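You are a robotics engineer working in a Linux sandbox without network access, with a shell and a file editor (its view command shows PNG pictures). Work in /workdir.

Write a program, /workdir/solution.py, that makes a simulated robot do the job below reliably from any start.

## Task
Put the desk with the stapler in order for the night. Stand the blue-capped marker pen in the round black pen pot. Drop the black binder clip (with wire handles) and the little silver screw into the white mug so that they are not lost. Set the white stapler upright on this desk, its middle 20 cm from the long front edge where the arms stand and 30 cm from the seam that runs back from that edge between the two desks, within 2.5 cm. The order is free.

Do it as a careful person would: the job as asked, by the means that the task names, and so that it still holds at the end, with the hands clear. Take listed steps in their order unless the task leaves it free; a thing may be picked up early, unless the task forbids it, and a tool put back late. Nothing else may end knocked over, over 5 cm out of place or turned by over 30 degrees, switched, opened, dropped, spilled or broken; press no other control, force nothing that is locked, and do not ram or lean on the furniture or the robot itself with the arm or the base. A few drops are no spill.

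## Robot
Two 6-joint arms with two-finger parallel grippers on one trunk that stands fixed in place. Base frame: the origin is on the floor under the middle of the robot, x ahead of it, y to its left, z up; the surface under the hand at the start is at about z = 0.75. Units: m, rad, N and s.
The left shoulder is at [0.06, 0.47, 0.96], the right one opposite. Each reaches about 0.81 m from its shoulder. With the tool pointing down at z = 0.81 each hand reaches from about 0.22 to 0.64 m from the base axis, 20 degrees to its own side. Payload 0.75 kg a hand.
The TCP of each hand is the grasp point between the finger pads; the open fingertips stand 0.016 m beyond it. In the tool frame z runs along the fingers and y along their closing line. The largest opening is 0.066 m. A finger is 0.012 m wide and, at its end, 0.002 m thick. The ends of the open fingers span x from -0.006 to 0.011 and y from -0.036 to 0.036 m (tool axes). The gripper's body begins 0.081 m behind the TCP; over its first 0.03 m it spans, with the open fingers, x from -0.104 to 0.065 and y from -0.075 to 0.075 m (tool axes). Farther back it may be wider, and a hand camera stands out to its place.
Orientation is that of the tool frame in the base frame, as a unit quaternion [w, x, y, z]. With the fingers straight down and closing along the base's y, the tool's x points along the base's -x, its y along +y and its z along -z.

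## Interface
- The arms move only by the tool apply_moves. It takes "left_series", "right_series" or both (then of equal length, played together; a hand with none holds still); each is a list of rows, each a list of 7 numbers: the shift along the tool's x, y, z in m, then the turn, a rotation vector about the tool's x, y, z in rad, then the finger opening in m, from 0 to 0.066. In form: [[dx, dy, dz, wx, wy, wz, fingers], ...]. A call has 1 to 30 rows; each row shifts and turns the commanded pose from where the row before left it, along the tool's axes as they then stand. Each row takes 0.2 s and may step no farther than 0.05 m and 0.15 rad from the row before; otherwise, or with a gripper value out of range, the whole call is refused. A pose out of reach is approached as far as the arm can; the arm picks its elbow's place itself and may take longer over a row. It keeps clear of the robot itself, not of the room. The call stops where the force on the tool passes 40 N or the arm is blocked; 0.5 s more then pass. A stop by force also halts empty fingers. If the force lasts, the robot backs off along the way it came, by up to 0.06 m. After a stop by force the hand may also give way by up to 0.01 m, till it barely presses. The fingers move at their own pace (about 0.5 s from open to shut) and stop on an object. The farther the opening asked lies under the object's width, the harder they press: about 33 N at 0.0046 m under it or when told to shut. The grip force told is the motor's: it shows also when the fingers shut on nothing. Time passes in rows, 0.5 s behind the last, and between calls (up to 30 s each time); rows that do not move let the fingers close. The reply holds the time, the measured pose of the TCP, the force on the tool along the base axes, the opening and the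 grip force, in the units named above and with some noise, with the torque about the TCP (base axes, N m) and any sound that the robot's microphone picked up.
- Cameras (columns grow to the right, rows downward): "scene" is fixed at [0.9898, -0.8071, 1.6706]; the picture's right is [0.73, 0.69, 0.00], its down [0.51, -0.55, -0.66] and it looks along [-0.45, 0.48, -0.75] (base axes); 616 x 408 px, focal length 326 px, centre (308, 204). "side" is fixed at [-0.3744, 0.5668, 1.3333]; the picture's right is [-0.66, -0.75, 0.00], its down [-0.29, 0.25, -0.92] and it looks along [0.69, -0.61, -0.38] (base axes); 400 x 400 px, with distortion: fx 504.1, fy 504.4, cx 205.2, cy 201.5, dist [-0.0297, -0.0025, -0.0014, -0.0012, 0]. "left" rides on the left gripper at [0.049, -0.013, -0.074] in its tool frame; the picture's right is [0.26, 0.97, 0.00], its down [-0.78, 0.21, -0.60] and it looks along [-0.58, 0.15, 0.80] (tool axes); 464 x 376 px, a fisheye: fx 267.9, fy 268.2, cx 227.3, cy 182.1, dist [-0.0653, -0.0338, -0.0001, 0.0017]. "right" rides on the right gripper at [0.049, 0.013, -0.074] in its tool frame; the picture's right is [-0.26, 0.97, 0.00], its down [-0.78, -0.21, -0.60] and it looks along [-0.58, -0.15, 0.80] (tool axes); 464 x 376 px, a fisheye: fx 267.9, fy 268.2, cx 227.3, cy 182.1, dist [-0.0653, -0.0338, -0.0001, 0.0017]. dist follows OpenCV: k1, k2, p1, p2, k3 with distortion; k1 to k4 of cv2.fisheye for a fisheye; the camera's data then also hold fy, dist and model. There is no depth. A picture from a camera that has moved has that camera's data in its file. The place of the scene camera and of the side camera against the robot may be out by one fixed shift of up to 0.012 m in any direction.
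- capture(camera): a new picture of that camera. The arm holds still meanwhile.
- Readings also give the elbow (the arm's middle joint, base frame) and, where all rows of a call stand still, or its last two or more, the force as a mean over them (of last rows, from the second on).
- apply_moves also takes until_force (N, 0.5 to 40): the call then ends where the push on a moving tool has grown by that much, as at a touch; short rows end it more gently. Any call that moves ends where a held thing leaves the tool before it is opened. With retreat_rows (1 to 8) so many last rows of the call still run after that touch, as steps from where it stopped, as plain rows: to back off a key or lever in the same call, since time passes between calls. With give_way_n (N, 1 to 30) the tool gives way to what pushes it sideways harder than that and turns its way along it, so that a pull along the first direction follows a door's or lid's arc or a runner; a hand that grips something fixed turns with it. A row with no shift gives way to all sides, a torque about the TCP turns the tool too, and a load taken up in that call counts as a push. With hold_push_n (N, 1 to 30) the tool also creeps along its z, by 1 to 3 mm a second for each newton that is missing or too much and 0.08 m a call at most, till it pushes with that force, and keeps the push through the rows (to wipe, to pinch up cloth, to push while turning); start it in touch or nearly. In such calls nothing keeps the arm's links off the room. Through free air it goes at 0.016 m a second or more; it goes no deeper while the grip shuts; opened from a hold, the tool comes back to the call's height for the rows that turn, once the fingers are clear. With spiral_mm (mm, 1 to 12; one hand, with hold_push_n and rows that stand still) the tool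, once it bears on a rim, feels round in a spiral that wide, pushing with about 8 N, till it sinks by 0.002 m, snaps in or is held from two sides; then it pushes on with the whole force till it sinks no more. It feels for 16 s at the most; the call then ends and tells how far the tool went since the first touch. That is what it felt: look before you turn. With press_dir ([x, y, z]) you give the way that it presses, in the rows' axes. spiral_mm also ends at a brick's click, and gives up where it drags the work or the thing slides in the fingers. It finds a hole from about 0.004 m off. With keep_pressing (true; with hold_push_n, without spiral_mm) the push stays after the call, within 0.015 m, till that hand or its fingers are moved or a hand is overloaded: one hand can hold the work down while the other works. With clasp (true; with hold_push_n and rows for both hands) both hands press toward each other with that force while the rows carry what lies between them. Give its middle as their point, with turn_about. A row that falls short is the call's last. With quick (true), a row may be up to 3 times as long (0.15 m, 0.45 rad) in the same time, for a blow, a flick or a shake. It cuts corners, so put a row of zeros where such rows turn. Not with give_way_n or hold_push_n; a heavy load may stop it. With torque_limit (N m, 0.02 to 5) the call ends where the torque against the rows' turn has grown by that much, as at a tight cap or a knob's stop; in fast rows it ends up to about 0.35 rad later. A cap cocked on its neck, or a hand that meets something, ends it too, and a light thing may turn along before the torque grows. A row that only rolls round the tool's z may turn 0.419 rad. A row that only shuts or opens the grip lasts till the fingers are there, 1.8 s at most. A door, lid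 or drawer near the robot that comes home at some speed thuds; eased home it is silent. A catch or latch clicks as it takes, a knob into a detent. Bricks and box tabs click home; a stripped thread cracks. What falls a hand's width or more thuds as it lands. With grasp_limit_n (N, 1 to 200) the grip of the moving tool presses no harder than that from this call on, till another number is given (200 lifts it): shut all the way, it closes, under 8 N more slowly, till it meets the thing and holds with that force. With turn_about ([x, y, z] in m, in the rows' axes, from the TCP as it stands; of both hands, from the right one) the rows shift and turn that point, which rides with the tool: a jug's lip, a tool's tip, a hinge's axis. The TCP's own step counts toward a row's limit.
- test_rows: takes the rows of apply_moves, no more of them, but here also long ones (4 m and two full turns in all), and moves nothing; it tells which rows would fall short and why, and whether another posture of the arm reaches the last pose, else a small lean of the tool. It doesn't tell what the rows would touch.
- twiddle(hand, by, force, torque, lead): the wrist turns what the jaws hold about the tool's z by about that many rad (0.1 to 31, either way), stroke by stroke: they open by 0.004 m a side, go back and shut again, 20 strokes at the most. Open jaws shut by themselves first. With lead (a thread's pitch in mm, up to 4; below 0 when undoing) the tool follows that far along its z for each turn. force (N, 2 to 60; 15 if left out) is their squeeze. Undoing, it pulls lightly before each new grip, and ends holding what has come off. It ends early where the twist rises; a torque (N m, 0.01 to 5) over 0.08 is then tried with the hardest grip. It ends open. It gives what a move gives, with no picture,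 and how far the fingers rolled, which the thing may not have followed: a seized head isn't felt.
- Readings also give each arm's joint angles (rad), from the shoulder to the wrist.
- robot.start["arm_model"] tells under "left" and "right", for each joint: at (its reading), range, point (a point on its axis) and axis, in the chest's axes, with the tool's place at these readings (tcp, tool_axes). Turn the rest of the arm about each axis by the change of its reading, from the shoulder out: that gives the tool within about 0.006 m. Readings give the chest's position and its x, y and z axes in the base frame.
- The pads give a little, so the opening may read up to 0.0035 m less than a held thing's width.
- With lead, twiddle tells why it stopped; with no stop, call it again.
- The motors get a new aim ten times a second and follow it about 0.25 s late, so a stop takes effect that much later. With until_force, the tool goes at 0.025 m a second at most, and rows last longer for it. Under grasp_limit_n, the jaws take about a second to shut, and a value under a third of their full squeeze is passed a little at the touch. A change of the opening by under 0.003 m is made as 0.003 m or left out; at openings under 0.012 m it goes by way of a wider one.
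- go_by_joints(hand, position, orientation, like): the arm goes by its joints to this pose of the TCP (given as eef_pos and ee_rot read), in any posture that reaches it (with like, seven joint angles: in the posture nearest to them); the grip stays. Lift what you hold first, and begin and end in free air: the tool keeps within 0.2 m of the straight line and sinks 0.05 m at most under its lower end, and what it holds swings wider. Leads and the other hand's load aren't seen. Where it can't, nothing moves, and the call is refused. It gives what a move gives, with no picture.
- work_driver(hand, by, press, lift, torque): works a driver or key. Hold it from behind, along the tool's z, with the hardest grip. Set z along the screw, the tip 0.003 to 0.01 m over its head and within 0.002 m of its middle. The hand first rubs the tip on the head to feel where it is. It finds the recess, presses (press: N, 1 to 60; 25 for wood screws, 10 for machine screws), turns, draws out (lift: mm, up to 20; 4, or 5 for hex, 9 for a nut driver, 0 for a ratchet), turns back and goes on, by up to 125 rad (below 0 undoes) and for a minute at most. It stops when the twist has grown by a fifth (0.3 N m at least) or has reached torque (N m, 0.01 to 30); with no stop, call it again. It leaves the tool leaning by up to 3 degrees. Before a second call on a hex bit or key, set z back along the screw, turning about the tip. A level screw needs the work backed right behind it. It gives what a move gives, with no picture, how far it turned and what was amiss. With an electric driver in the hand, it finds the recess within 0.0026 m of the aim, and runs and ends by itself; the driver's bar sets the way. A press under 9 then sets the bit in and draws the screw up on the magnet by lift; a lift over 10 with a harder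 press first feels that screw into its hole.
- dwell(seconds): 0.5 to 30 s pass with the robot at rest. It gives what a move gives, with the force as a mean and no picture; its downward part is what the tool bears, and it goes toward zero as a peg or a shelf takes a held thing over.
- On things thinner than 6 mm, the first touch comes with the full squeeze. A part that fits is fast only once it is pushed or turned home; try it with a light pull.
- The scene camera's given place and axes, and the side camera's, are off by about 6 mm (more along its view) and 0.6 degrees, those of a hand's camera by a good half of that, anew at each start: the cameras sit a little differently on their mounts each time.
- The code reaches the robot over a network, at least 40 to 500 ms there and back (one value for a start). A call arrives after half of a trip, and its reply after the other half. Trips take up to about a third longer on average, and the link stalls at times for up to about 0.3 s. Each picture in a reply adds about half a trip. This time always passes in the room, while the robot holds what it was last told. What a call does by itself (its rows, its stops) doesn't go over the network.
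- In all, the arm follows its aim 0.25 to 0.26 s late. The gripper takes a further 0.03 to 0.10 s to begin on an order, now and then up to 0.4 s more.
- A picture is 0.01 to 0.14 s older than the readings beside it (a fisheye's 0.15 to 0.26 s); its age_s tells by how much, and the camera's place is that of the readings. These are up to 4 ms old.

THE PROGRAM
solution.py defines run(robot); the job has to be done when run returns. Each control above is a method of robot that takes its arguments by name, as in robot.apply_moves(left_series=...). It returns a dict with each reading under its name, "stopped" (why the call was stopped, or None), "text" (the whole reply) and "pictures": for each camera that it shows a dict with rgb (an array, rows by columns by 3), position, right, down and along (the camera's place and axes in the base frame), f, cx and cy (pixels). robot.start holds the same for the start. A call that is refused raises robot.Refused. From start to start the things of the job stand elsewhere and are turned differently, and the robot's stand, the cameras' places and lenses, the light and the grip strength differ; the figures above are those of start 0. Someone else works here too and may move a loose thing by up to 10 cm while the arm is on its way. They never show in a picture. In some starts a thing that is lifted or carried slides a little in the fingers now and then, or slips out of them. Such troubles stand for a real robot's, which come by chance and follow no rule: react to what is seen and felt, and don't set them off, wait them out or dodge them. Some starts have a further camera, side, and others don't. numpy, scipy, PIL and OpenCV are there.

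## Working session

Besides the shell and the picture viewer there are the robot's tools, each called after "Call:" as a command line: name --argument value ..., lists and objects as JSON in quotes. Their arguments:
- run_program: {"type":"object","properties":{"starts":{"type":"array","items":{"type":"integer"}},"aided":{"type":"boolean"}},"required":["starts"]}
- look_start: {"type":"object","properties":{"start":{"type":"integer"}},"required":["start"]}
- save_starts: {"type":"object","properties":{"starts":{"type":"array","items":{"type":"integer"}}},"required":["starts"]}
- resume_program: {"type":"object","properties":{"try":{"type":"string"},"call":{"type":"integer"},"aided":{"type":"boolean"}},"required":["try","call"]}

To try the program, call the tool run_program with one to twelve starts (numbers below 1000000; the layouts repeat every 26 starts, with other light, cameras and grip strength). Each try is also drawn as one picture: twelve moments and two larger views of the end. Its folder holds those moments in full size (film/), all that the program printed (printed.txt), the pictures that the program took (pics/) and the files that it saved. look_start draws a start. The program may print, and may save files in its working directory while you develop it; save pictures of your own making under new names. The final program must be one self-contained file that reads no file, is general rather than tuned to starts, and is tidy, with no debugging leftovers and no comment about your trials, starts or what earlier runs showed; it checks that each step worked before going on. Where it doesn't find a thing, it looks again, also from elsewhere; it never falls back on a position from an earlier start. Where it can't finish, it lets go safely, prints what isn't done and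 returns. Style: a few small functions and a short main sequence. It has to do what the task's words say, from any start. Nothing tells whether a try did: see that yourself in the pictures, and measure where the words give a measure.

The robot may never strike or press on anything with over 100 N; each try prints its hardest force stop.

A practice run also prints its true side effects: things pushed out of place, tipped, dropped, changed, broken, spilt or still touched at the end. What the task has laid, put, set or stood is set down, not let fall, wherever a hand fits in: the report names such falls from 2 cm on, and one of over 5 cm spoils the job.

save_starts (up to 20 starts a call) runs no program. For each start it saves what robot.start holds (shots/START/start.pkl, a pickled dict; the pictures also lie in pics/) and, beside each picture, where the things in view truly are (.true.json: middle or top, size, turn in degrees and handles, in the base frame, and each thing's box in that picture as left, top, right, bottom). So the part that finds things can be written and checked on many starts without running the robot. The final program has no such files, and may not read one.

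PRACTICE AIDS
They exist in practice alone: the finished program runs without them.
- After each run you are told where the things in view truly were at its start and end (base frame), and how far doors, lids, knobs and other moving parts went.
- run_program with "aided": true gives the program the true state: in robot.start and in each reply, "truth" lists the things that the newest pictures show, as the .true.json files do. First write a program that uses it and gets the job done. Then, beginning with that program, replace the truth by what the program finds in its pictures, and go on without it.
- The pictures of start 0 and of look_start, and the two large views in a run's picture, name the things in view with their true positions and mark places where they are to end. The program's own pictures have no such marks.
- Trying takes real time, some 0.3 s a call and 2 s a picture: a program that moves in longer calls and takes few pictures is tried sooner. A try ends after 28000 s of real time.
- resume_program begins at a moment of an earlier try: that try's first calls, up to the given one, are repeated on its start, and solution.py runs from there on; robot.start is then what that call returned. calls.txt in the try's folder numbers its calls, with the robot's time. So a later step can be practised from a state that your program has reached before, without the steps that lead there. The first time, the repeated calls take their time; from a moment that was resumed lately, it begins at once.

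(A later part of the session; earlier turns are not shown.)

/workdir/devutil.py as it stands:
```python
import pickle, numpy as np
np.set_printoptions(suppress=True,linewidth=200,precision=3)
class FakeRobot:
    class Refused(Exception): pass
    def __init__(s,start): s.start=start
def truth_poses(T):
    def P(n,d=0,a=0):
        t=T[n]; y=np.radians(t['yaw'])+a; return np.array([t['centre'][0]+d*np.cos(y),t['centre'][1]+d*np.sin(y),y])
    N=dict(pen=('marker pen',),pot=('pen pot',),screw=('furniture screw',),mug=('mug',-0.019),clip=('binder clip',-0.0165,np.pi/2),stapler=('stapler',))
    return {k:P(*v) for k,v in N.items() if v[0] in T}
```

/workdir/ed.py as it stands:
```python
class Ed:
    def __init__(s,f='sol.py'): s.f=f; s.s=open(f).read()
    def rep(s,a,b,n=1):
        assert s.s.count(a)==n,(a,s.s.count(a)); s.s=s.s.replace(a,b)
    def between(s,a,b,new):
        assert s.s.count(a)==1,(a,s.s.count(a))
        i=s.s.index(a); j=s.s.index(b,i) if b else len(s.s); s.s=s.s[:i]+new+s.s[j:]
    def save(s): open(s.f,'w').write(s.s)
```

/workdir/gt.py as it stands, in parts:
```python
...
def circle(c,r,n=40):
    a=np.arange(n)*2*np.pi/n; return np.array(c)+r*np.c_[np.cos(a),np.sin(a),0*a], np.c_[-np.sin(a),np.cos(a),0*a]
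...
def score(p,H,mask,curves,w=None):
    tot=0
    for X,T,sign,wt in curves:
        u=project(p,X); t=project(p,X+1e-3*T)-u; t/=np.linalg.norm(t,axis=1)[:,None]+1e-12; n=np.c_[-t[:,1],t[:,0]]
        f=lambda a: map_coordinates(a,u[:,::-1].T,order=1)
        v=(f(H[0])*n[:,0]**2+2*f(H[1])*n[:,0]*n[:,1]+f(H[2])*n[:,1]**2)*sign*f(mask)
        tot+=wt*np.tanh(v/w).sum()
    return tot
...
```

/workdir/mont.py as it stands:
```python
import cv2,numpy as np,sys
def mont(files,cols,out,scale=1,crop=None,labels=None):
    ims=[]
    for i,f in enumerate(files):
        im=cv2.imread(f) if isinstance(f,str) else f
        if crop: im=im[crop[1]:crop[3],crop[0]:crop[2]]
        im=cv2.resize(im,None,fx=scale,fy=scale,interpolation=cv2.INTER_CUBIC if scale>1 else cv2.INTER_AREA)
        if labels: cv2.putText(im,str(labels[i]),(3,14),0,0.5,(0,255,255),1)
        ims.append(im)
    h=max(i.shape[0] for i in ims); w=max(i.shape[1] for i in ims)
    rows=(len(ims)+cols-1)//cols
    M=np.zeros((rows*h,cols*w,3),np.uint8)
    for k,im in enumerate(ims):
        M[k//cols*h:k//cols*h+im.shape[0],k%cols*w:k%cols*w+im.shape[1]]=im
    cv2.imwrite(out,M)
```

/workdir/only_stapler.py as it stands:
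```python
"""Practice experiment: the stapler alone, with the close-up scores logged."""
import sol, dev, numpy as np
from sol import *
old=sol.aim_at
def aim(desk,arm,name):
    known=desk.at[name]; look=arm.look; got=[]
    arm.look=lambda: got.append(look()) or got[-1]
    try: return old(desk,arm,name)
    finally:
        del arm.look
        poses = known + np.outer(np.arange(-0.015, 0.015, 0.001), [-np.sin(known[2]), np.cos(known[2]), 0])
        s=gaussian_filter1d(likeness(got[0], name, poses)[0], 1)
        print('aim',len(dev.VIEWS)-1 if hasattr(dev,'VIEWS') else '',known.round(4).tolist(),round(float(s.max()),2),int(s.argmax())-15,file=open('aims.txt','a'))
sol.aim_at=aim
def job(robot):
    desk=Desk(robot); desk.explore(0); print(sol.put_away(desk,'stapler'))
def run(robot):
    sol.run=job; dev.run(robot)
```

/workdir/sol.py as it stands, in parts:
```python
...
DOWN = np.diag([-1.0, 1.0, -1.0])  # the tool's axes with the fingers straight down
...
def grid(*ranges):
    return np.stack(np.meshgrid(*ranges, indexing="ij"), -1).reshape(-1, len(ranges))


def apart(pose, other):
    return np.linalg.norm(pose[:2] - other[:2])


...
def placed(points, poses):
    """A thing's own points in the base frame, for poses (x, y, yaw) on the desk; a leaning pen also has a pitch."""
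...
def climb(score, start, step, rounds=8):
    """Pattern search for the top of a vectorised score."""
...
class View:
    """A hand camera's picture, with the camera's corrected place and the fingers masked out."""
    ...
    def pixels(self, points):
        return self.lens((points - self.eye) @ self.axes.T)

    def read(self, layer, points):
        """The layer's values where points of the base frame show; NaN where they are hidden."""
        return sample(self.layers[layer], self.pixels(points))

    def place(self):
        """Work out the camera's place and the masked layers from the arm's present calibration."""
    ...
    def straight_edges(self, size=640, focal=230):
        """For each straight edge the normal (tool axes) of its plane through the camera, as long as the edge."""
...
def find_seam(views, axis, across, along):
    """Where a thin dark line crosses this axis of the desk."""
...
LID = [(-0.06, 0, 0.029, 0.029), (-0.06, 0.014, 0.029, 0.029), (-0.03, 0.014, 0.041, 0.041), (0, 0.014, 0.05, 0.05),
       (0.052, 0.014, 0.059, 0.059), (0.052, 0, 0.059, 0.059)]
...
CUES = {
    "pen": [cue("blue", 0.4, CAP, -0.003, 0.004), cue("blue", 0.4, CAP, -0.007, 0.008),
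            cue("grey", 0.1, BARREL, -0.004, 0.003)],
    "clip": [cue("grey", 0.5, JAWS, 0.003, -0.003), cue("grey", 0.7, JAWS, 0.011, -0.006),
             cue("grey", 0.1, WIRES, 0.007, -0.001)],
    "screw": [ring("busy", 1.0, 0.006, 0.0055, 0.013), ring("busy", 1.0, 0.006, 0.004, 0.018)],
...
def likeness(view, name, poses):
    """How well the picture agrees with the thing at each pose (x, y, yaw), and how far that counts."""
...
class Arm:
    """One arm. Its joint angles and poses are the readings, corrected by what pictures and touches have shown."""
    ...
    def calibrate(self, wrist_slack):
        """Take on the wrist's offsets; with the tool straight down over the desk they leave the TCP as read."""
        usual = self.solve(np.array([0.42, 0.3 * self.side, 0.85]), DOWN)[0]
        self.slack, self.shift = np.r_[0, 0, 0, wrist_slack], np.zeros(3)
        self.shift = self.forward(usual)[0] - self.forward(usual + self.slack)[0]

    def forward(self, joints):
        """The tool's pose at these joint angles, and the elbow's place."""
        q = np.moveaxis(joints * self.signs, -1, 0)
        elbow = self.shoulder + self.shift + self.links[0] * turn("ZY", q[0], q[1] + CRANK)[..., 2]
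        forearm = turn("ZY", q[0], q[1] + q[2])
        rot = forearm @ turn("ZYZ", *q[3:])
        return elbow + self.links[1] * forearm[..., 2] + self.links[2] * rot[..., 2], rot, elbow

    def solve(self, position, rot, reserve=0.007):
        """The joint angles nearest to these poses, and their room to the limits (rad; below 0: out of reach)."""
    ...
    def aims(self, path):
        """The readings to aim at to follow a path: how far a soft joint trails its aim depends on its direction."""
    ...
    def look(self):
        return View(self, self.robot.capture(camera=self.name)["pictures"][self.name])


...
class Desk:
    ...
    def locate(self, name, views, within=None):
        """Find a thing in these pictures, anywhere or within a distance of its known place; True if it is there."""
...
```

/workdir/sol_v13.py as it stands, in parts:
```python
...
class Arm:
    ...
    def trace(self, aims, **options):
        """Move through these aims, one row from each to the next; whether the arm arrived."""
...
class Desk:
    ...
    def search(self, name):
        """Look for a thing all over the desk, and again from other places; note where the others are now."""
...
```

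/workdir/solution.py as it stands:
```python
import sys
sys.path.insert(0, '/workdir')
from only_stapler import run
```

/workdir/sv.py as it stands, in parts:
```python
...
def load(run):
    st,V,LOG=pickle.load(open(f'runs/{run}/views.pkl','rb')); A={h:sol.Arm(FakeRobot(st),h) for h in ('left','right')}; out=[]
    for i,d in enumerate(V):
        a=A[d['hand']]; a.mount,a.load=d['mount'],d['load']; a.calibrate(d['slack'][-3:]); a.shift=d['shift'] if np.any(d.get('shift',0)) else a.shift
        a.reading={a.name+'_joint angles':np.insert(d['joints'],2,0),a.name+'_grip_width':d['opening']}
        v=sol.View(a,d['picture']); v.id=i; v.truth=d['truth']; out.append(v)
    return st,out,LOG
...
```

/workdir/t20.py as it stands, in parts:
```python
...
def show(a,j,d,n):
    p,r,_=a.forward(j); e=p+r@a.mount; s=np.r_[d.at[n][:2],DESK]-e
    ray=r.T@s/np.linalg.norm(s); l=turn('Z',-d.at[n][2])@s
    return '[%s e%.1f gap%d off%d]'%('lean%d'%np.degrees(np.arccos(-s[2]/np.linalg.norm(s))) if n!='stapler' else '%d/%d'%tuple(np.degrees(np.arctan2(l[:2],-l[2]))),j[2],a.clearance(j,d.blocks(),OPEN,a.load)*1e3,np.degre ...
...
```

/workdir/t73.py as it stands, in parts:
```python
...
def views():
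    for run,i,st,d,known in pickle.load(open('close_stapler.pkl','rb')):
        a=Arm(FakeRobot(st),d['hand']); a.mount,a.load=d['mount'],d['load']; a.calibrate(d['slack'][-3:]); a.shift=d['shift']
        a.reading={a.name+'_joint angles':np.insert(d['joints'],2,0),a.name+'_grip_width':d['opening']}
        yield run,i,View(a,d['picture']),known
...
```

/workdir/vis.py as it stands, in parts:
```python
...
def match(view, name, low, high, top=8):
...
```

```bash
cd /workdir && cp sol_v13.py solution.py; for r in runs/045_*; do echo $r; grep "PLAN\|RETRY" $r/trace.txt | cut -c1-110; cat $r/aims.txt; done
```

```text
runs/045_start20
PLAN stapler left cost 2.52 point (-10,0,13) tilt 32 roll -0 (575,122,767) None
RETRY in pick the stapler is not where it was
PLAN stapler left cost 1.72 point (-10,0,13) tilt 16 roll 0 (566,117,769) None
RETRY in pick the stapler is not where it was
PLAN stapler left cost 2.21 point (-10,0,13) tilt -16 roll 0 (567,109,772) None
RETRY in pick the stapler is not where it was
PLAN stapler left cost 2.57 point (-10,0,13) tilt -32 roll 0 (568,110,772) None
RETRY in pick the stapler is not where it was
PLAN stapler left cost 1.74 point (-10,0,13) tilt 16 roll 0 (566,117,769) None
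aim 17 [0.5789, 0.1041, 4.8718] -0.2 -10
aim 33 [0.5691, 0.1005, 4.8877] 0.52 2
aim 34 [0.5711, 0.1008, 4.8877] 0.1 1
aim 50 [0.5688, 0.1015, 4.8871] 0.46 2
aim 51 [0.5707, 0.1018, 4.8871] -0.08 2
aim 67 [0.5701, 0.1005, 4.8889] 0.37 -1
aim 68 [0.5691, 0.1003, 4.8889] -0.12 3
aim 84 [0.5694, 0.1004, 4.8835] 0.55 2
aim 85 [0.5713, 0.1007, 4.8835] 0.21 1
runs/045_start24
PLAN stapler left cost 2.71 point (-10,0,13) tilt 24 roll 0 (614,145,768) None
aim 17 [0.618, 0.1275, 4.8833] 0.96 0
aim 18 [0.618, 0.1275, 4.8833] 0.4 0
runs/045_start312
PLAN stapler left cost 3.72 point (-10,0,13) tilt 24 roll -8 (585,97,769) None
RETRY in swing the left arm was stopped: stopped (left hand): the held thing left the tool; the commanded pose
RETRY in set_down the left arm was stopped: stopped (left hand): the held thing left the tool; the commanded p
PLAN stapler left cost 3.43 point (-10,0,13) tilt 40 roll -8 (588,114,767) None
aim 17 [0.5893, 0.0799, 4.8585] 0.67 -2
aim 18 [0.5873, 0.0796, 4.8585] 0.2 3
aim 34 [0.5938, 0.0955, 5.0118] 0.8 0
aim 35 [0.5938, 0.0955, 5.0118] 0.25 2
runs/045_start313
PLAN stapler left cost 3.26 point (-10,0,13) tilt -32 roll 8 (615,106,773) None
RETRY in pick the stapler is not where it was
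PLAN stapler left cost 3.60 point (-10,0,13) tilt -16 roll 16 (612,105,776) None
RETRY in pick the stapler is not where it was
PLAN stapler left cost 3.04 point (-10,0,13) tilt -32 roll 8 (612,108,773) None
RETRY in pick the stapler is not where it was
PLAN stapler left cost 4.43 point (-10,0,13) tilt 8 roll -22 (611,113,775) None
aim 17 [0.6183, 0.0964, 4.8751] 0.41 -3
aim 18 [0.6153, 0.0959, 4.8751] -0.21 1
aim 34 [0.6154, 0.0983, 4.8954] 0.28 2
aim 35 [0.6174, 0.0987, 4.8954] -0.3 2
aim 51 [0.6152, 0.098, 4.8681] 0.43 0
aim 52 [0.6152, 0.098, 4.8681] -0.28 -1
aim 68 [0.6161, 0.0972, 4.8572] 0.91 1
aim 69 [0.6171, 0.0973, 4.8572] 0.65 1
runs/045_start319
PLAN stapler left cost 0.79 point (-10,0,13) tilt 24 roll 0 (613,204,768) None
aim 17 [0.6162, 0.1868, 4.9133] 0.59 2
aim 18 [0.6182, 0.1872, 4.9133] 0.26 -1
runs/045_start322
PLAN stapler left cost 0.93 point (-10,0,13) tilt 32 roll -0 (565,266,767) None
PLAN stapler left cost 0.15 point (-10,0,13) tilt 8 roll 0 (296,147,770) None
RETRY in pick the stapler is not where it was
PLAN stapler left cost 16.72 point (-10,0,13) tilt 8 roll -16 (221,68,773) None
RETRY in pick the stapler is not where it was
PLAN stapler left cost 4.79 point (-10,0,13) tilt 8 roll 22 (273,73,775) None
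RETRY in pick the stapler is not where it was
PLAN stapler left cost 0.63 point (-10,0,13) tilt 24 roll 0 (292,145,768) None
RETRY in pick the stapler is not where it was
PLAN stapler left cost 4.99 point (-10,0,13) tilt 24 roll 22 (272,74,774) None
RETRY in pick the stapler is not where it was
aim 17 [0.5685, 0.248, 4.8812] 0.41 -3
aim 18 [0.5655, 0.2475, 4.8812] 0.26 1
aim 22 [0.2876, 0.1601, 2.1355] 0.33 3
aim 23 [0.2851, 0.1585, 2.1355] -0.23 0
aim 39 [0.2214, 0.0624, 5.3142] -0.03 -1
aim 55 [0.2743, 0.0563, 4.954] -0.31 -14
aim 71 [0.2828, 0.1599, 2.1158] 0.33 -3
aim 72 [0.2853, 0.1614, 2.1158] 0.04 1
aim 88 [0.2744, 0.0563, 4.9654] -0.15 -14
runs/045_start325
PLAN stapler left cost 6.32 point (-10,0,13) tilt -32 roll 22 (673,133,778) None
RETRY in pick the stapler is not where it was
PLAN stapler left cost 6.40 point (-10,0,13) tilt -32 roll 22 (671,135,778) None
RETRY in pick the stapler is not where it was
PLAN stapler left cost 6.39 point (-10,0,13) tilt -32 roll 22 (672,134,778) None
RETRY in pick the stapler is not where it was
PLAN stapler left cost 6.42 point (-10,0,13) tilt -32 roll 22 (672,136,778) None
RETRY in pick the stapler is not where it was
PLAN stapler left cost 6.38 point (-10,0,13) tilt -32 roll 22 (672,134,778) None
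RETRY in pick the stapler is not where it was
PLAN stapler left cost 6.38 point (-10,0,13) tilt -32 roll 22 (672,135,778) None
RETRY in pick the stapler is not where it was
aim 17 [0.6775, 0.1241, 4.8797] 0.44 -2
aim 18 [0.6756, 0.1238, 4.8797] 0.11 -3
aim 34 [0.6762, 0.1263, 4.8972] 0.64 -2
aim 35 [0.6743, 0.126, 4.8972] -0.02 3
aim 51 [0.6769, 0.1257, 4.903] 0.64 -1
aim 52 [0.6759, 0.1255, 4.903] -0.06 1
aim 68 [0.6768, 0.1271, 4.8997] 0.58 -2
aim 69 [0.6748, 0.1268, 4.8997] -0.01 -4
aim 85 [0.6773, 0.1258, 4.8995] 0.62 -2
aim 86 [0.6754, 0.1254, 4.8995] -0.02 -3
aim 102 [0.6776, 0.1264, 4.9079] 0.62 -3
aim 103 [0.6746, 0.1258, 4.9079] -0.01 -3
runs/045_start326
PLAN stapler left cost 5.94 point (-10,0,13) tilt -32 roll 22 (656,103,778) None
aim 17 [0.6609, 0.0948, 4.9042] 0.36 -1
aim 18 [0.6599, 0.0946, 4.9042] 0.19 2
```

```bash
cd /workdir && cat > t78.py <<'E'
import sys,glob,pickle,numpy as np,cv2,sol,re
from sv import load
from mont import mont
def items():
    out=[]
    for r in sorted(glob.glob('runs/*/aims.txt')):
        run=r.split('/')[1]; st,V,LOG=load(run)
        for l in open(r):
            m=re.match(r'aim (\d+) (\[.*\]) (\S+) (\S+)',l); k=np.array(eval(m[2])); 
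            out.append((run,int(m[1]),V[int(m[1])],k,float(m[3]),int(m[4])))
    return out
if __name__=='__main__':
    I=items(); want=[('045_start20',17),('045_start20',51),('045_start313',17),('045_start313',18),('045_start325',34),('045_start325',35),('045_start322',22),('045_start322',23)]
    ims=[]
    for run,i,v,k,s,d in I:
        if (run,i) in want:
            im=np.clip((v.picture['rgb'][...,::-1]-40.)*1.7,0,255).astype(np.uint8).copy(); k=k+d*0.001*np.array([-np.sin(k[2]),np.cos(k[2]),0])
            for u in v.pixels(sol.placed(sol.CUES['stapler'][0].spots[:,:3],k)): cv2.circle(im,tuple(u.round().astype(int).tolist()),1,(0,0,255),-1)
            cv2.putText(im,f'{run} {i} {s}',(5,368),0,0.55,(0,255,255),1); ims.append(im)
    mont(ims,4,'v/a.png')
E
python t78.py
```

```text
(no output)
```

View /workdir/v/a.png

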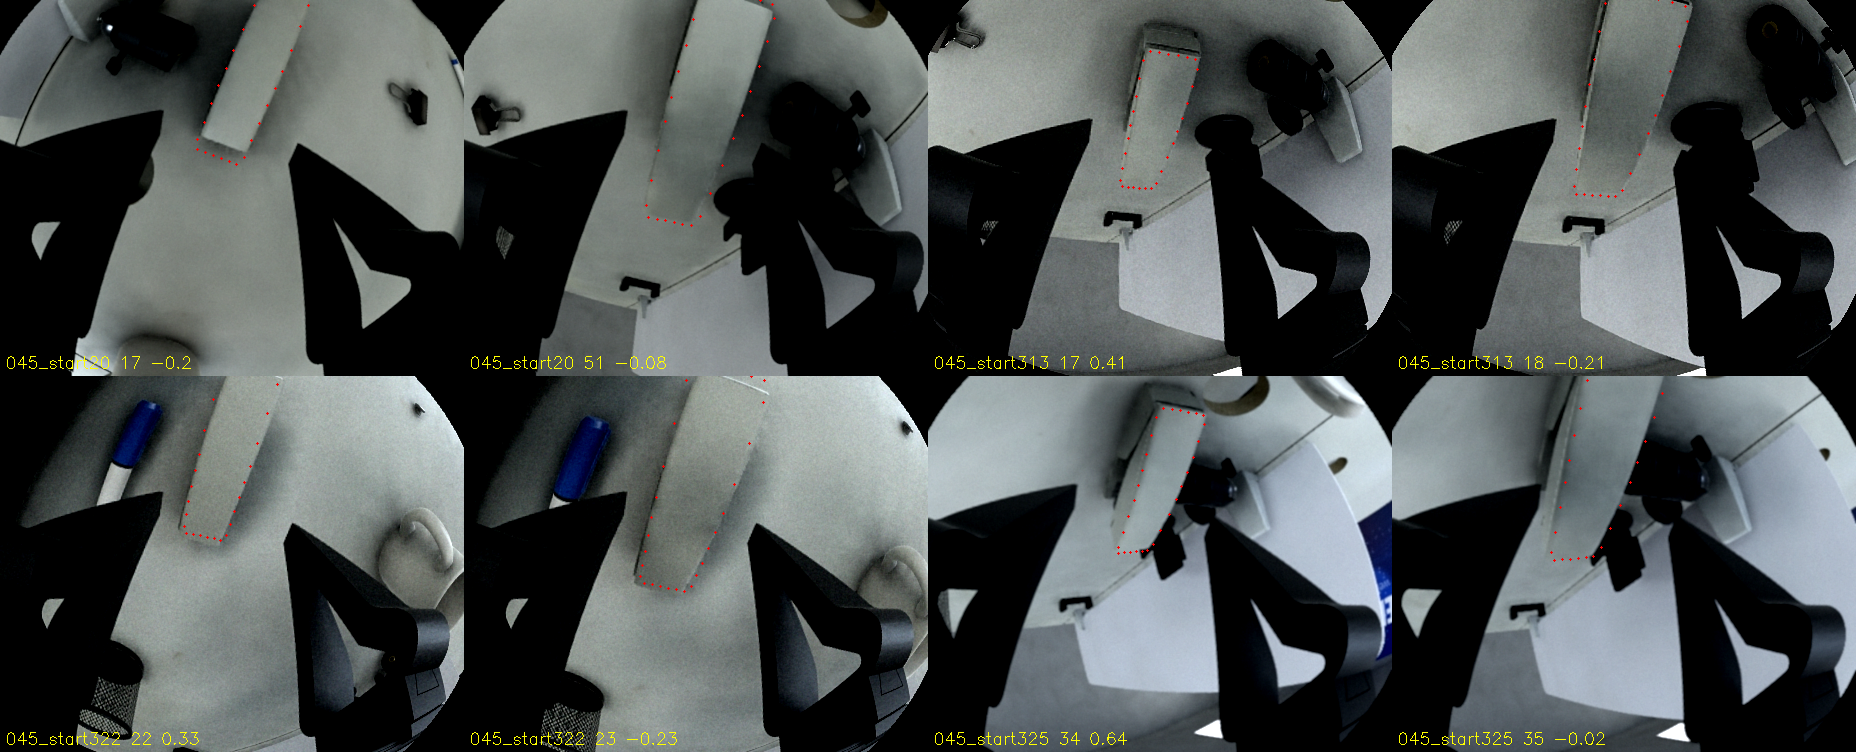

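```bash
cd /workdir && cat > t79.py <<'E'
import numpy as np,sol,cv2,pickle
from sol import *
from t78 import items
I=[x for x in items() if abs(x[5])<14 and not (x[0]=='045_start322' and x[1]==39)]
offs=np.arange(-0.07,0.0701,0.001)
def votes(v,poses,m_in,m_out,layer='grey'):
    c=CUES['stapler'][0]; keep=abs(c.outward[:,1])>0.5; sp,o=c.spots[keep],c.outward[keep]
    a,b=(v.read(layer,placed(np.c_[sp[:,:2]+m*o,sp[:,2]],poses)) for m in (m_in,m_out))
    return (a-b).reshape(len(poses),2,-1)
def nm(x): return np.nansum(x,-1)/(np.isfinite(x).sum(-1)+1)
S={'old':lambda v,p:likeness(v,'stapler',p)[0],
 'mean':lambda v,p:nm(np.tanh(votes(v,p,-.002,.002)/.06)).mean(1),
 'minside':lambda v,p:nm(np.tanh(votes(v,p,-.002,.002)/.06)).min(1),
 'clipmin':lambda v,p:nm(np.tanh(votes(v,p,-.002,.002)/.1).clip(0)).min(1),
 'clipmin3':lambda v,p:nm(np.tanh(votes(v,p,-.003,.003)/.1).clip(0)).min(1),
 'sharp':lambda v,p:nm(np.tanh(abs(votes(v,p,-.0025,.0025)-votes(v,p,-.0075,-.0025))/.1)).min(1),
 'sharps':lambda v,p:nm(np.tanh((votes(v,p,-.0025,.0025)-votes(v,p,-.0075,-.0025))/.1)).min(1),
 'shadow':lambda v,p:(nm(np.tanh(votes(v,p,-.003,.003)/.1))+nm(np.tanh(votes(v,p,.012,.003)/.1))).min(1)/2,
}
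for n,f in S.items():
    pos,neg,err=[],[],[]
    for run,i,v,k,s,d in I:
        poses=k+np.outer(offs+d*0.001,[-np.sin(k[2]),np.cos(k[2]),0]); sc=gaussian_filter1d(f(v,poses),1)
        pos.append(sc[abs(offs)<0.008].max()); neg.append(sc[abs(offs)>0.012].max()); err.append(offs[55:86][sc[55:86].argmax()]*1000)
    pos,neg=np.array(pos),np.array(neg)
    print(n,'pos',np.sort(pos)[:5].round(2),'neg',np.sort(neg)[::-1][:5].round(2),np.median(neg).round(2),'margin',np.sort(pos-neg)[:4].round(2),'err',np.std(err).round(1),np.abs(err).max().round())
E
python t79.py
```

```text
old pos [-0.3  -0.28 -0.23 -0.21 -0.2 ] neg [0.54 0.53 0.5  0.48 0.46] 0.02 margin [-0.59 -0.57 -0.51 -0.47] err 2.2 15.0
mean pos [0.24 0.25 0.35 0.44 0.45] neg [0.51 0.48 0.47 0.44 0.44] 0.3 margin [-0.07 -0.05  0.02  0.07] err 1.6 6.0
minside pos [0.08 0.14 0.19 0.22 0.24] neg [0.44 0.38 0.36 0.32 0.31] 0.09 margin [0.01 0.02 0.03 0.05] err 1.8 6.0
clipmin pos [0.35 0.37 0.37 0.39 0.4 ] neg [0.34 0.33 0.33 0.33 0.32] 0.23 margin [0.05 0.05 0.07 0.08] err 1.8 6.0
clipmin3 pos [0.37 0.38 0.4  0.42 0.43] neg [0.42 0.38 0.38 0.37 0.36] 0.25 margin [0.04 0.06 0.09 0.14] err 1.1 4.0
sharp pos [0.52 0.56 0.58 0.58 0.62] neg [0.79 0.72 0.72 0.72 0.71] 0.66 margin [-0.12 -0.11 -0.1  -0.09] err 1.6 4.0
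sharps pos [-0.13  0.04  0.05  0.07  0.08] neg [0.56 0.53 0.53 0.51 0.5 ] 0.34 margin [-0.66 -0.46 -0.4  -0.3 ] err 4.5 15.0
shadow pos [0.05 0.06 0.09 0.13 0.13] neg [0.42 0.41 0.4  0.29 0.29] 0.17 margin [-0.22 -0.21 -0.09 -0.05] err 1.2 3.0
```

```bash
cd /workdir && grep -l close_stapler *.py; ls -la close_stapler.pkl; ls runs/*/views.pkl | wc -l; cat $(grep -l close_stapler *.py | head -1) | head -30
```

```text
t72.py
t73.py
-rw-r--r-- 1 agent agent 21806241 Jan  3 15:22 close_stapler.pkl
90
from sv import *
from sol import *
import glob,re
D=[]
for f in sorted(glob.glob('runs/0[23]*/trace.txt')):
    L=open(f).read().split('\n'); ids=[]; want=False
    for l in L:
        if l.startswith('PLAN stapler'): want=True
        elif want and l.startswith('  look'): ids.append(int(l.split()[1])); want=False
    if not ids: continue
    st,V,LOG=pickle.load(open(f[:-9]+'views.pkl','rb'))
    for i in ids:
        l=[l for l in LOG if l['name']=='stapler' and max(l['views'])<i][-1]
        D.append((f[5:-10],i,{k:v for k,v in st.items()if k!='pictures'}|{'pictures':{h:{a:b for a,b in st['pictures'][h].items() if a!='rgb'} for h in('left','right')}},V[i],l['pose']))
pickle.dump(D,open('close_stapler.pkl','wb'))
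```

```bash
cd /workdir && python - <<'E'
from ed import Ed
e=Ed()
e.rep('''

# ---------------------------------------------------------------- the arms
''','''

def fit_stapler(view, pose):
    """Where across this pose the stapler stands, with a score. White on white, only parts of its long edges show."""
    x, _, z, _ = np.linspace(LID[1:-2], LID[2:-1], 11)[1::2].reshape(-1, 4).T
    y = np.arange(-62, 63) / 1000
    shades = view.read("grey", placed(np.dstack(np.broadcast_arrays(x, y[:, None], z)), pose))
    steps = np.tanh((shades[6:] - shades[:-6]) / 0.1)
    rise, fall = (np.nansum(votes.clip(0), 1) / (np.isfinite(votes).sum(1) + 2) for votes in (steps, -steps))
    scores = gaussian_filter1d(np.minimum(rise[:-28], fall[28:]), 1)
    middle = np.array([[0, y[17:-17][scores.argmax()], 0]])
    return np.r_[placed(middle, pose)[0, :2], pose[2]], scores.max()


# ---------------------------------------------------------------- the arms
''')
e.between('''    """Refine a thing's pose from a close picture.
''','''    else:
        there = desk.locate(name, [view], 0.027)''','''    """Refine a thing's pose from a close picture. The screw's yaw is 0 till it is seen from this close."""
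    view, known = arm.look(), desk.at[name]
    if name == "stapler":
        desk.at[name], score = fit_stapler(view, known)
        there = score > 0.2 + 10 * apart(desk.at[name], known)
''')
e.save()
E
cat > t80.py <<'E'
import numpy as np,sol,cv2,pickle
from sol import *
from devutil import *
from t78 import items
I=[x[:4] for x in items()]
for run,i,st,d,pose in pickle.load(open('close_stapler.pkl','rb')):
    a=sol.Arm(FakeRobot(st),d['hand']); a.mount,a.load=d['mount'],d['load']; a.calibrate(d['slack'][-3:]); a.shift=d['shift'] if np.any(d.get('shift',0)) else a.shift
    a.reading={a.name+'_joint angles':np.insert(d['joints'],2,0),a.name+'_grip_width':d['opening']}
    I.append((run,i,sol.View(a,d['picture']),pose))
R=[];rng=np.random.default_rng(0);N=[]
for run,i,v,k in I:
    n=np.array([-np.sin(k[2]),np.cos(k[2]),0]); t=np.array([np.cos(k[2]),np.sin(k[2]),0])
    p,s=fit_stapler(v,k); o=gaussian_filter1d(likeness(v,'stapler',k+np.outer(np.arange(-.015,.015,.001),n))[0],1)
    R.append((round(float(s),2),round((p-k)@n*1000),round(float(o.max()),2),int(o.argmax()-15),run,i))
    if s>0.3:
        for _ in range(10):
            lat=rng.choice([-1,1])*rng.uniform(0.012,0.08); q=p+lat*n+rng.uniform(-.06,.06)*t; p2,s2=fit_stapler(v,q)
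            o=gaussian_filter1d(likeness(v,'stapler',q+np.outer(np.arange(-.015,.015,.001),n))[0],1)
            N.append((abs(lat),s2>0.2+10*apart(p2,q) and abs((p2-p)@n)>0.008, o.max()>0.12 and abs(lat+(o.argmax()-15)/1000)>0.008))
print(len(R)); print(*sorted(R)[:14],sep='\n'); print('disagree',*[r for r in R if abs(r[1]-r[3])>3],sep='\n')
print('offsets',np.sort([abs(r[1]) for r in R if r[0]>.3])[-10:], 'mean diff',np.mean([r[1]-r[3] for r in R if r[0]>.3]))
N=np.array(N); print('wrongly accepted new/old, near',N[N[:,0]<0.043,1:].mean(0),'far',N[N[:,0]>0.043,1:].mean(0))
E
python t80.py
```

```text
89
(0.29, -31, -0.15, -14, '045_start322', 88)
(0.29, 33, -0.31, -14, '045_start322', 55)
(0.38, 4, -0.03, -3, '045_start325', 86)
(0.4, 2, 0.04, 1, '045_start322', 72)
(0.4, 4, -0.12, 3, '045_start20', 68)
(0.41, -2, -0.01, -3, '045_start325', 103)
(0.41, 2, -0.28, 0, '045_start313', 52)
(0.41, 3, -0.21, 1, '045_start313', 18)
(0.42, 0, -0.23, 0, '045_start322', 23)
(0.43, 5, -0.02, 3, '045_start325', 35)
(0.44, 3, 0.26, 2, '045_start312', 35)
(0.46, -3, -0.0, -4, '045_start325', 69)
(0.47, -3, -0.06, 1, '045_start325', 52)
(0.48, 9, -0.03, -1, '045_start322', 39)
disagree
(0.48, 9, -0.03, -1, '045_start322', 39)
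(0.29, 33, -0.31, -14, '045_start322', 55)
(0.29, -31, -0.15, -14, '045_start322', 88)
(0.47, -3, -0.06, 1, '045_start325', 52)
(0.38, 4, -0.03, -3, '045_start325', 86)
offsets [ 4  4  4  4  4  4  4  5  9 10] mean diff 0.40229885057471265
wrongly accepted new/old, near [0.058 0.068] far [0.066 0.103]
```

```bash
cd /workdir && grep "find stapler\|find pen" runs/045_start322/trace.txt; python sv.py 045_start322 36 37 38 52 53 54 55 39; printf "import sys\nsys.path.insert(0, '/workdir')\nfrom only_stapler import run\n" > solution.py
```

```text
  find stapler 0 12 -> (564,243) (280) score 0.91 next 0.25 
  find pen 0 12 -> (241,90) (110) score 0.68 next 0.37 
  find stapler 14 3 -> (569,248) (280) score 0.89 next 0.28 
  find stapler 19 3 -> (288,160) (122) score 0.47 next 0.31 
  find stapler 24 12 -> (286,159) (122) score 0.46 next 0.25 
  find pen 24 12 -> (244,85) (109) score 0.77 next 0.45 
  find stapler 36 3 -> (221,62) (305) score 0.37 next 0.36 
  find stapler 40 12 -> (286,159) (122) score 0.46 next 0.27 
  find pen 40 12 -> (244,86) (109) score 0.77 next 0.40 
  find stapler 52 3 -> (274,56) (284) score 0.37 next 0.36 
  find stapler 56 12 -> (286,161) (121) score 0.46 next 0.27 
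  find pen 56 12 -> (244,86) (110) score 0.77 next 0.42 
  find stapler 68 3 -> (283,160) (121) score 0.36 next 0.35 
  find stapler 73 12 -> (286,159) (122) score 0.48 next 0.28 
  find pen 73 12 -> (243,86) (109) score 0.77 next 0.44 
  find stapler 85 3 -> (274,56) (285) score 0.37 next 0.35 
```

View /workdir/v/a.png

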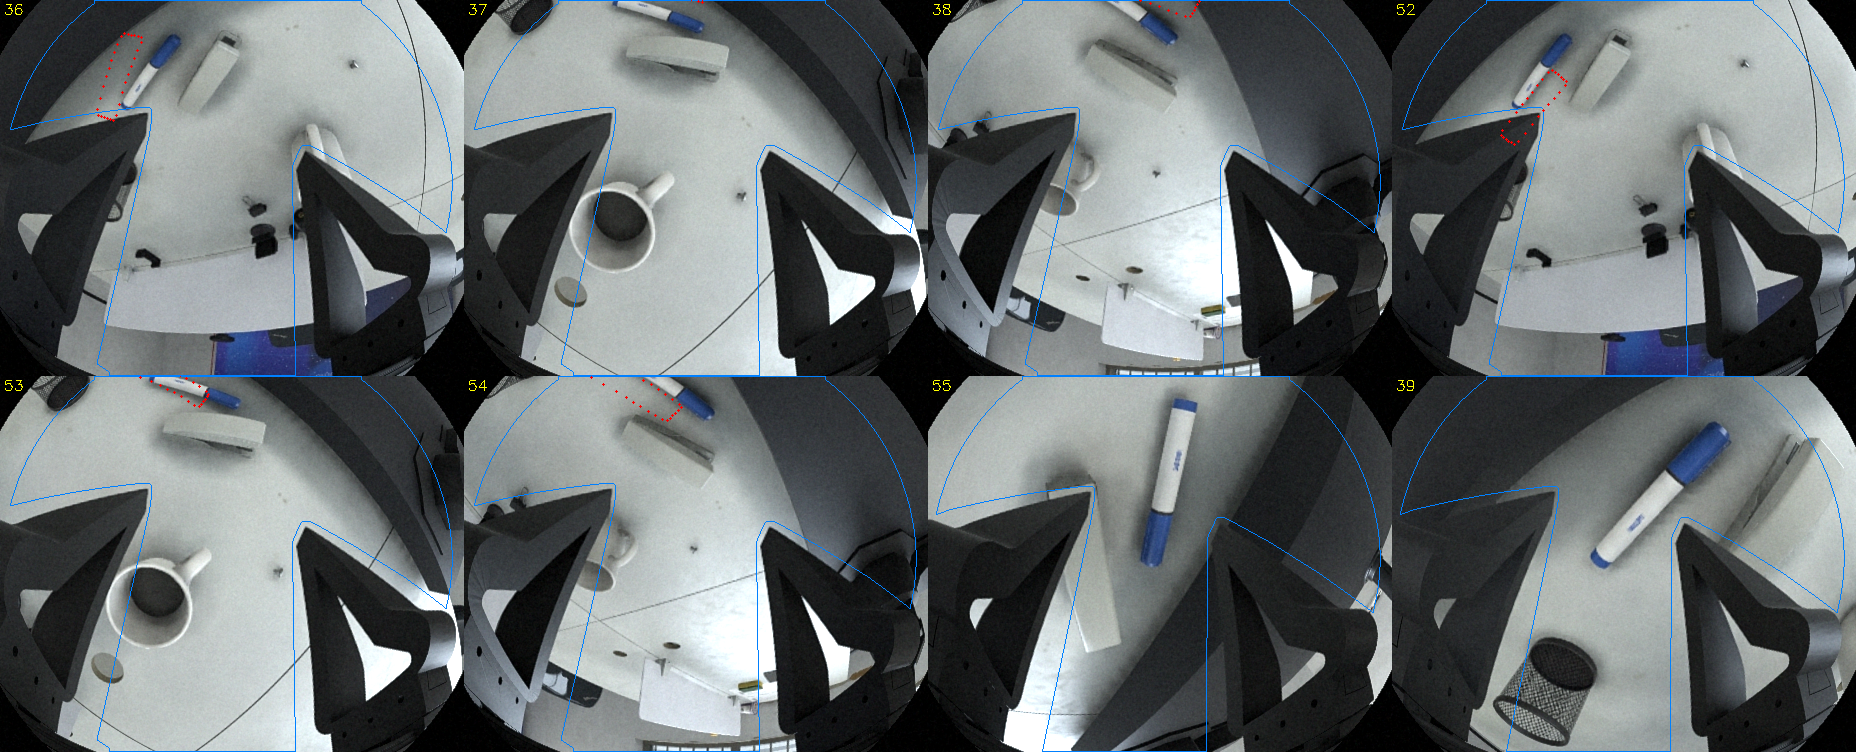

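```bash
cd /workdir && cp sol_v13.py solution.py; cat > t81.py <<'E'
import glob,re,numpy as np
D={}
for f in sorted(glob.glob('runs/0[234]*/trace.txt')):
    s=open(f).read(); v=list(map(int,re.findall(r'^seam \((\d+)\)',s,re.M)))
    if len(v)<4: continue
    sl=re.search(r'slack \((.*?)\) mount \((.*?)\)',s)
    back=min((714,764,814),key=lambda b:abs(b-v[3])); seam=min((400,450,500),key=lambda b:abs(b-v[2]))
    D[f.split('start')[1].split('/')[0]]=(back,seam,v[3]-back,v[2]-seam,v[1]-back,v[0]-seam,*eval(sl[1])[-3:],*eval(sl[2]))
A=np.array(list(D.values())); print(len(A))
for b in (714,764,814):
    a=A[A[:,0]==b]; print(b,len(a),'close back',a[:,2].mean().round(1),a[:,2].std().round(1),sorted(a[:,2].tolist()),'survey back',a[:,4].mean().round(1),a[:,4].std().round(1),'seam',a[:,3].mean().round(1),a[:,3].std().round(1))
print(np.corrcoef(A.T)[2].round(2))
E
python t81.py
```

```text
44
714 8 close back -5.4 3.7 [-10, -10, -8, -6, -5, -4, -1, 1] survey back -8.6 6.0 seam 1.2 1.7
764 21 close back 0.6 3.9 [-9, -5, -3, -2, -2, -2, -2, -1, -1, -1, 0, 1, 2, 3, 3, 3, 4, 4, 6, 7, 7] survey back -2.5 5.1 seam 1.3 4.0
814 15 close back -0.5 3.4 [-8, -6, -5, -3, -1, -1, 0, 0, 1, 1, 2, 2, 3, 3, 4] survey back -3.1 3.3 seam 0.5 2.5
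[ 0.31  0.31  1.   -0.04  0.68 -0.55  0.75 -0.14  0.3  -0.08 -0.07 -0.21]
```

```bash
cd /workdir && for i in 1 2 3 4 5 6 7 8 9 10; do echo v$i $(grep -A6 "def calibrate" sol_v$i.py | md5sum | cut -c1-6); done | tr '\n' ' '; echo; grep -A8 "def calibrate" sol_v1.py sol_v4.py | cut -c1-170; grep -l "calibrate *=\|def calibrate\|def cal" t*.py e*.py k*.py f*.py; head -c 900 fitmodel.py
```

```text
v1 d41d8c v2 d41d8c v3 d41d8c v4 e1c2ce v5 e1c2ce v6 e1c2ce v7 b71664 v8 b71664 v9 b71664 v10 b71664 
sol_v4.py:    def calibrate(self, wrist_slack):
sol_v4.py-        """Take on the wrist's offsets; with the tool straight down over the middle of the desk they leave the TCP as read."""
sol_v4.py-        usual = self.solve(np.array([0.42, 0.3 * self.side, 0.85]), DOWN)[0]
sol_v4.py-        self.slack, self.shift = np.r_[0, 0, 0, wrist_slack], np.zeros(3)
sol_v4.py-        self.shift = self.forward(usual)[0] - self.forward(usual + self.slack)[0]
sol_v4.py-
sol_v4.py-    def forward(self, joints):
sol_v4.py-        """The tool's pose at these joint angles, and the elbow's place."""
sol_v4.py-        q = np.moveaxis(joints * self.signs, -1, 0)
final_10of10.py
from gt2 import *
for run in sys.argv[1:]:
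    st,L=pickle.load(open(f'runs/{run}/log.pkl','rb')); G=pickle.load(open(f'runs/{run}/gt.pkl','rb'))
    for h in ('left','right'):
        m=st['arm_model'][h]; rows=[]
        for l,(sc,x,nv) in zip(L,G):
            if l['h']!=h or sc>-55: continue
            p=l['c']['pictures'][h]; P,R,J,pt=fk(m,l['r'][h+'_joint angles'],jac=True)
            tt=x[3:]+np.cross(x[:3],P-p['position']); rows.append((J[:,[0,1,3,4,5,6]],R,x[:3],tt,P,l['q']))
        if len(rows)<4: continue
        W=np.array([r[2] for r in rows]); D=np.array([r[3] for r in rows])
        def fit(A,y):
            r=least_squares(lambda z:np.r_[A@z-y,z*0.05],np.zeros(A.shape[1]),loss='soft_l1',f_scale=0.005); return r.x,(A@r.x-y).reshape(-1,3)
        print(run,h,len(rows),'|w| median',np.degrees(np.median(np.linalg.norm(W,axis=1))).round(1),'tcp mean',(np.median(D,0)*1e3).ro
```

```bash
cd /workdir && nproc && cat > t82.py <<'E'
import glob,pickle,numpy as np,sol,sys
from sol import *
from devutil import *
from multiprocessing import Pool
def comp(a):
    usual=a.solve(np.array([0.42,0.3*a.side,0.85]),DOWN)[0]
    J=(a.forward(usual+1e-4*np.eye(6))[0]-a.forward(usual)[0]).T
    return usual,-np.linalg.solve(J[:,:3],J[:,3:])
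def fit(views,M):
    edges=[v.straight_edges() for v in views]
    def sq(s,width):
        total=-10*(s**2).sum(1)
        for v,n in zip(views,edges):
            l=np.linalg.norm(n,axis=1); rots=v.arm.forward(v.joints+np.c_[s@M.T,s])[1]
            total+=np.exp(-(np.abs(rots@n.T).min(1)/l/width)**2)@l
        return total
    s=grid(*[np.linspace(-0.12,0.12,13)]*3)
    return climb(lambda t:sq(t,0.015),s[sq(s,0.03).argmax()],0.01,10)
def one(job):
    f,T=job; st,V,LOG=pickle.load(open(f,'rb')); out={}
    top=T['front right desk']; top=top.get('top',top.get('centre')); back,seam=top[0]+0.324,top[1]+0.6; P=truth_poses(T)
    for lam in (0,0.5,1):
        A={h:sol.Arm(FakeRobot(st),h) for h in ('left','right')}; views=[]; sc=[]
        for d in V[:14]:
            a=A[d['hand']]; a.mount=d['mount']; a.reading={a.name+'_joint angles':np.insert(d['joints'],2,0),a.name+'_grip_width':d['opening']}; views.append(View(a,d['picture']))
        for a in A.values():
            usual,M=comp(a); w,s=fit([v for v in views[:12] if v.arm is a],M*lam); sc.append(s)
            a.slack=np.r_[lam*M@w,w]; a.shift=a.forward(usual)[0]-a.forward(usual+a.slack)[0]
        for v in views: v.place()
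        e=[]
        for n in ('mug','clip','pen'):
            if n not in P: continue
            for i,v in enumerate(views[:12]):
                if likeness(v,n,P[n][None])[1][0]>0.4:
                    g=P[n]+grid(*[np.arange(-.024,.025,.003)]*2,[0]); p,s=climb(lambda q:likeness(v,n,q)[0],g[likeness(v,n,g)[0].argmax()],[.002,.002,.05*(n!='mug')])
                    if s>0.6: e.append((i,*(p-P[n])[:2]*1000))
        s1=find_seam(views[12:],1,(seam-.04,seam+.04),(0.25,back)); b1=find_seam(views[12:],0,(back-.04,back+.04),(seam-.12,seam+.12))
        s2=[find_seam([v],1,(seam-.04,seam+.04),(0.25,back))-seam for v in views[12:]]
        out[lam]=dict(sq=sc,e=np.array(e),seam=(s1-seam)*1000,back=(b1-back)*1000,s2=np.array(s2)*1000,w=[a.slack for a in A.values()],B=back)
    return f,out
if __name__=='__main__':
    TT={};F={}
    for f in sorted(glob.glob('runs/0[234]*/views.pkl')):
        k=int(f.split('start')[1].split('/')[0])
        if f[5:8] in('036','037','038','039','040','041'): continue
        st,V,LOG=pickle.load(open(f,'rb'))
        if open(f[:-9]+'trace.txt').read().count('\nseam')>=4 and 'arm_model' in st: F[k]=f
        for tr in [st.get('truth')]+[d['truth'] for d in V[:12]]:
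            for t in tr or []: TT.setdefault(k%26,{}).setdefault(t['name'],t)
    jobs=[(f,TT[k%26]) for k,f in F.items() if k%26 in TT]; print(len(jobs),[ (k,v) for k,v in jobs[0][1].items() if 'desk' in k])
    with Pool(4) as p: R=p.map(one,jobs)
    pickle.dump(R,open('cal.pkl','wb'))
E
cat > t83.py <<'E'
import pickle,numpy as np
np.set_printoptions(suppress=True,precision=2,linewidth=200)
R=pickle.load(open('cal.pkl','rb'))
for lam in R[0][1]:
    O=[o[lam] for f,o in R]; E=np.vstack([o['e'] for o in O])
    print(lam,'sq',np.mean([o['sq'] for o in O],0),'things rms',np.sqrt((E[:,1:]**2).mean(0)),'p99',np.percentile(np.hypot(*E[:,1:].T),[90,99]),'back',np.mean([o['back'] for o in O]).round(1),np.std([o['back'] for o in O]).round(1),'seam',np.mean([o['seam'] for o in O]).round(1),np.std([o['seam'] for o in O]).round(1),'each',np.std([o['s2'] for o in O],0))
E
OMP_NUM_THREADS=1 timeout 570 python t82.py && python t83.py
```

```text
2
32 [('front right desk', {'name': 'front right desk', 'top': [0.39, -0.2, 0.75], 'size': [1.16, 0.56], 'yaw': -90.0})]
0 sq [15.05  8.99] things rms [4.4  4.69] p99 [ 9.97 15.  ] back -0.1 4.0 seam 0.7 5.0 each [8.32 3.51]
0.5 sq [15.2   9.08] things rms [3.76 4.58] p99 [ 8.75 13.53] back -0.6 3.1 seam 0.7 3.3 each [3.48 2.83]
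1 sq [15.16  9.07] things rms [4.05 4.76] p99 [ 9.62 13.96] back -1.1 3.0 seam 2.0 2.2 each [3.1  2.72]
```

```bash
cd /workdir && sed -i 's/for lam in (0,0.5,1):/for lam in ((0,0),(0.7,0),(1,0),(0.7,0.7)):/; s/a\],M\*lam)/a],M*np.array(lam)[[0,1,1],None])/; s/np.r_\[lam\*M@w,w\]/np.r_[np.array(lam)[[0,1,1]]*(M@w),w]/' t82.py && OMP_NUM_THREADS=1 python t82.py && python t83.py
```

```text
32 [('front right desk', {'name': 'front right desk', 'top': [0.39, -0.2, 0.75], 'size': [1.16, 0.56], 'yaw': -90.0})]
(0, 0) sq [15.05  8.99] things rms [4.4  4.69] p99 [ 9.97 15.  ] back -0.1 4.0 seam 0.7 5.0 each [8.32 3.51]
(0.7, 0) sq [15.19  9.08] things rms [3.35 4.38] p99 [ 7.93 14.55] back -0.5 2.4 seam 1.0 3.4 each [3.64 3.34]
(1, 0) sq [15.15  9.06] things rms [3.41 4.53] p99 [ 8.14 14.9 ] back -0.6 1.9 seam 1.8 3.5 each [4.31 3.46]
(0.7, 0.7) sq [15.21  9.09] things rms [3.73 4.61] p99 [ 8.67 13.75] back -0.8 2.9 seam 1.1 2.5 each [2.24 2.8 ]
```

```bash
cd /workdir && python - <<'E'
from t82 import *
for r in ('045_start20','045_start325'):
    st,V,LOG=pickle.load(open(f'runs/{r}/views.pkl','rb'))
    for h in ('left','right'): print(h,comp(sol.Arm(FakeRobot(st),h))[1].round(2).tolist())
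R=pickle.load(open('cal.pkl','rb'))
for lam in ((0,0),(1,0)):
    E=np.vstack([o[lam]['e'] for f,o in R])
    print(lam,[ (i,E[E[:,0]==i,1:].mean(0).round(1).tolist(),E[E[:,0]==i,1:].std(0).round(1).tolist()) for i in range(6)])
E
```

```text
left [[-0.41, -0.0, 0.0], [-0.0, 0.4, 0.0], [0.0, -0.65, 0.0]]
right [[-0.41, 0.0, 0.0], [-0.0, 0.4, -0.0], [0.0, -0.65, 0.0]]
left [[-0.41, -0.0, 0.0], [-0.0, 0.4, 0.0], [0.0, -0.65, -0.0]]
right [[-0.41, -0.0, -0.0], [-0.0, 0.4, 0.0], [0.0, -0.65, 0.0]]
(0, 0) [(0, [-4.1, 1.4], [5.8, 6.3]), (1, [-2.4, -0.4], [3.1, 4.0]), (2, [0.7, 1.3], [3.0, 3.4]), (3, [0.2, -0.3], [4.2, 4.8]), (4, [1.1, 1.6], [3.8, 4.3]), (5, [0.4, -0.2], [3.9, 4.9])]
(1, 0) [(0, [-3.7, 1.0], [5.6, 6.5]), (1, [-1.2, -1.6], [2.1, 5.2]), (2, [-0.7, 1.8], [1.4, 3.2]), (3, [-0.3, 0.4], [3.4, 3.7]), (4, [1.3, 1.4], [2.1, 3.7]), (5, [1.4, -0.1], [2.8, 4.0])]
```

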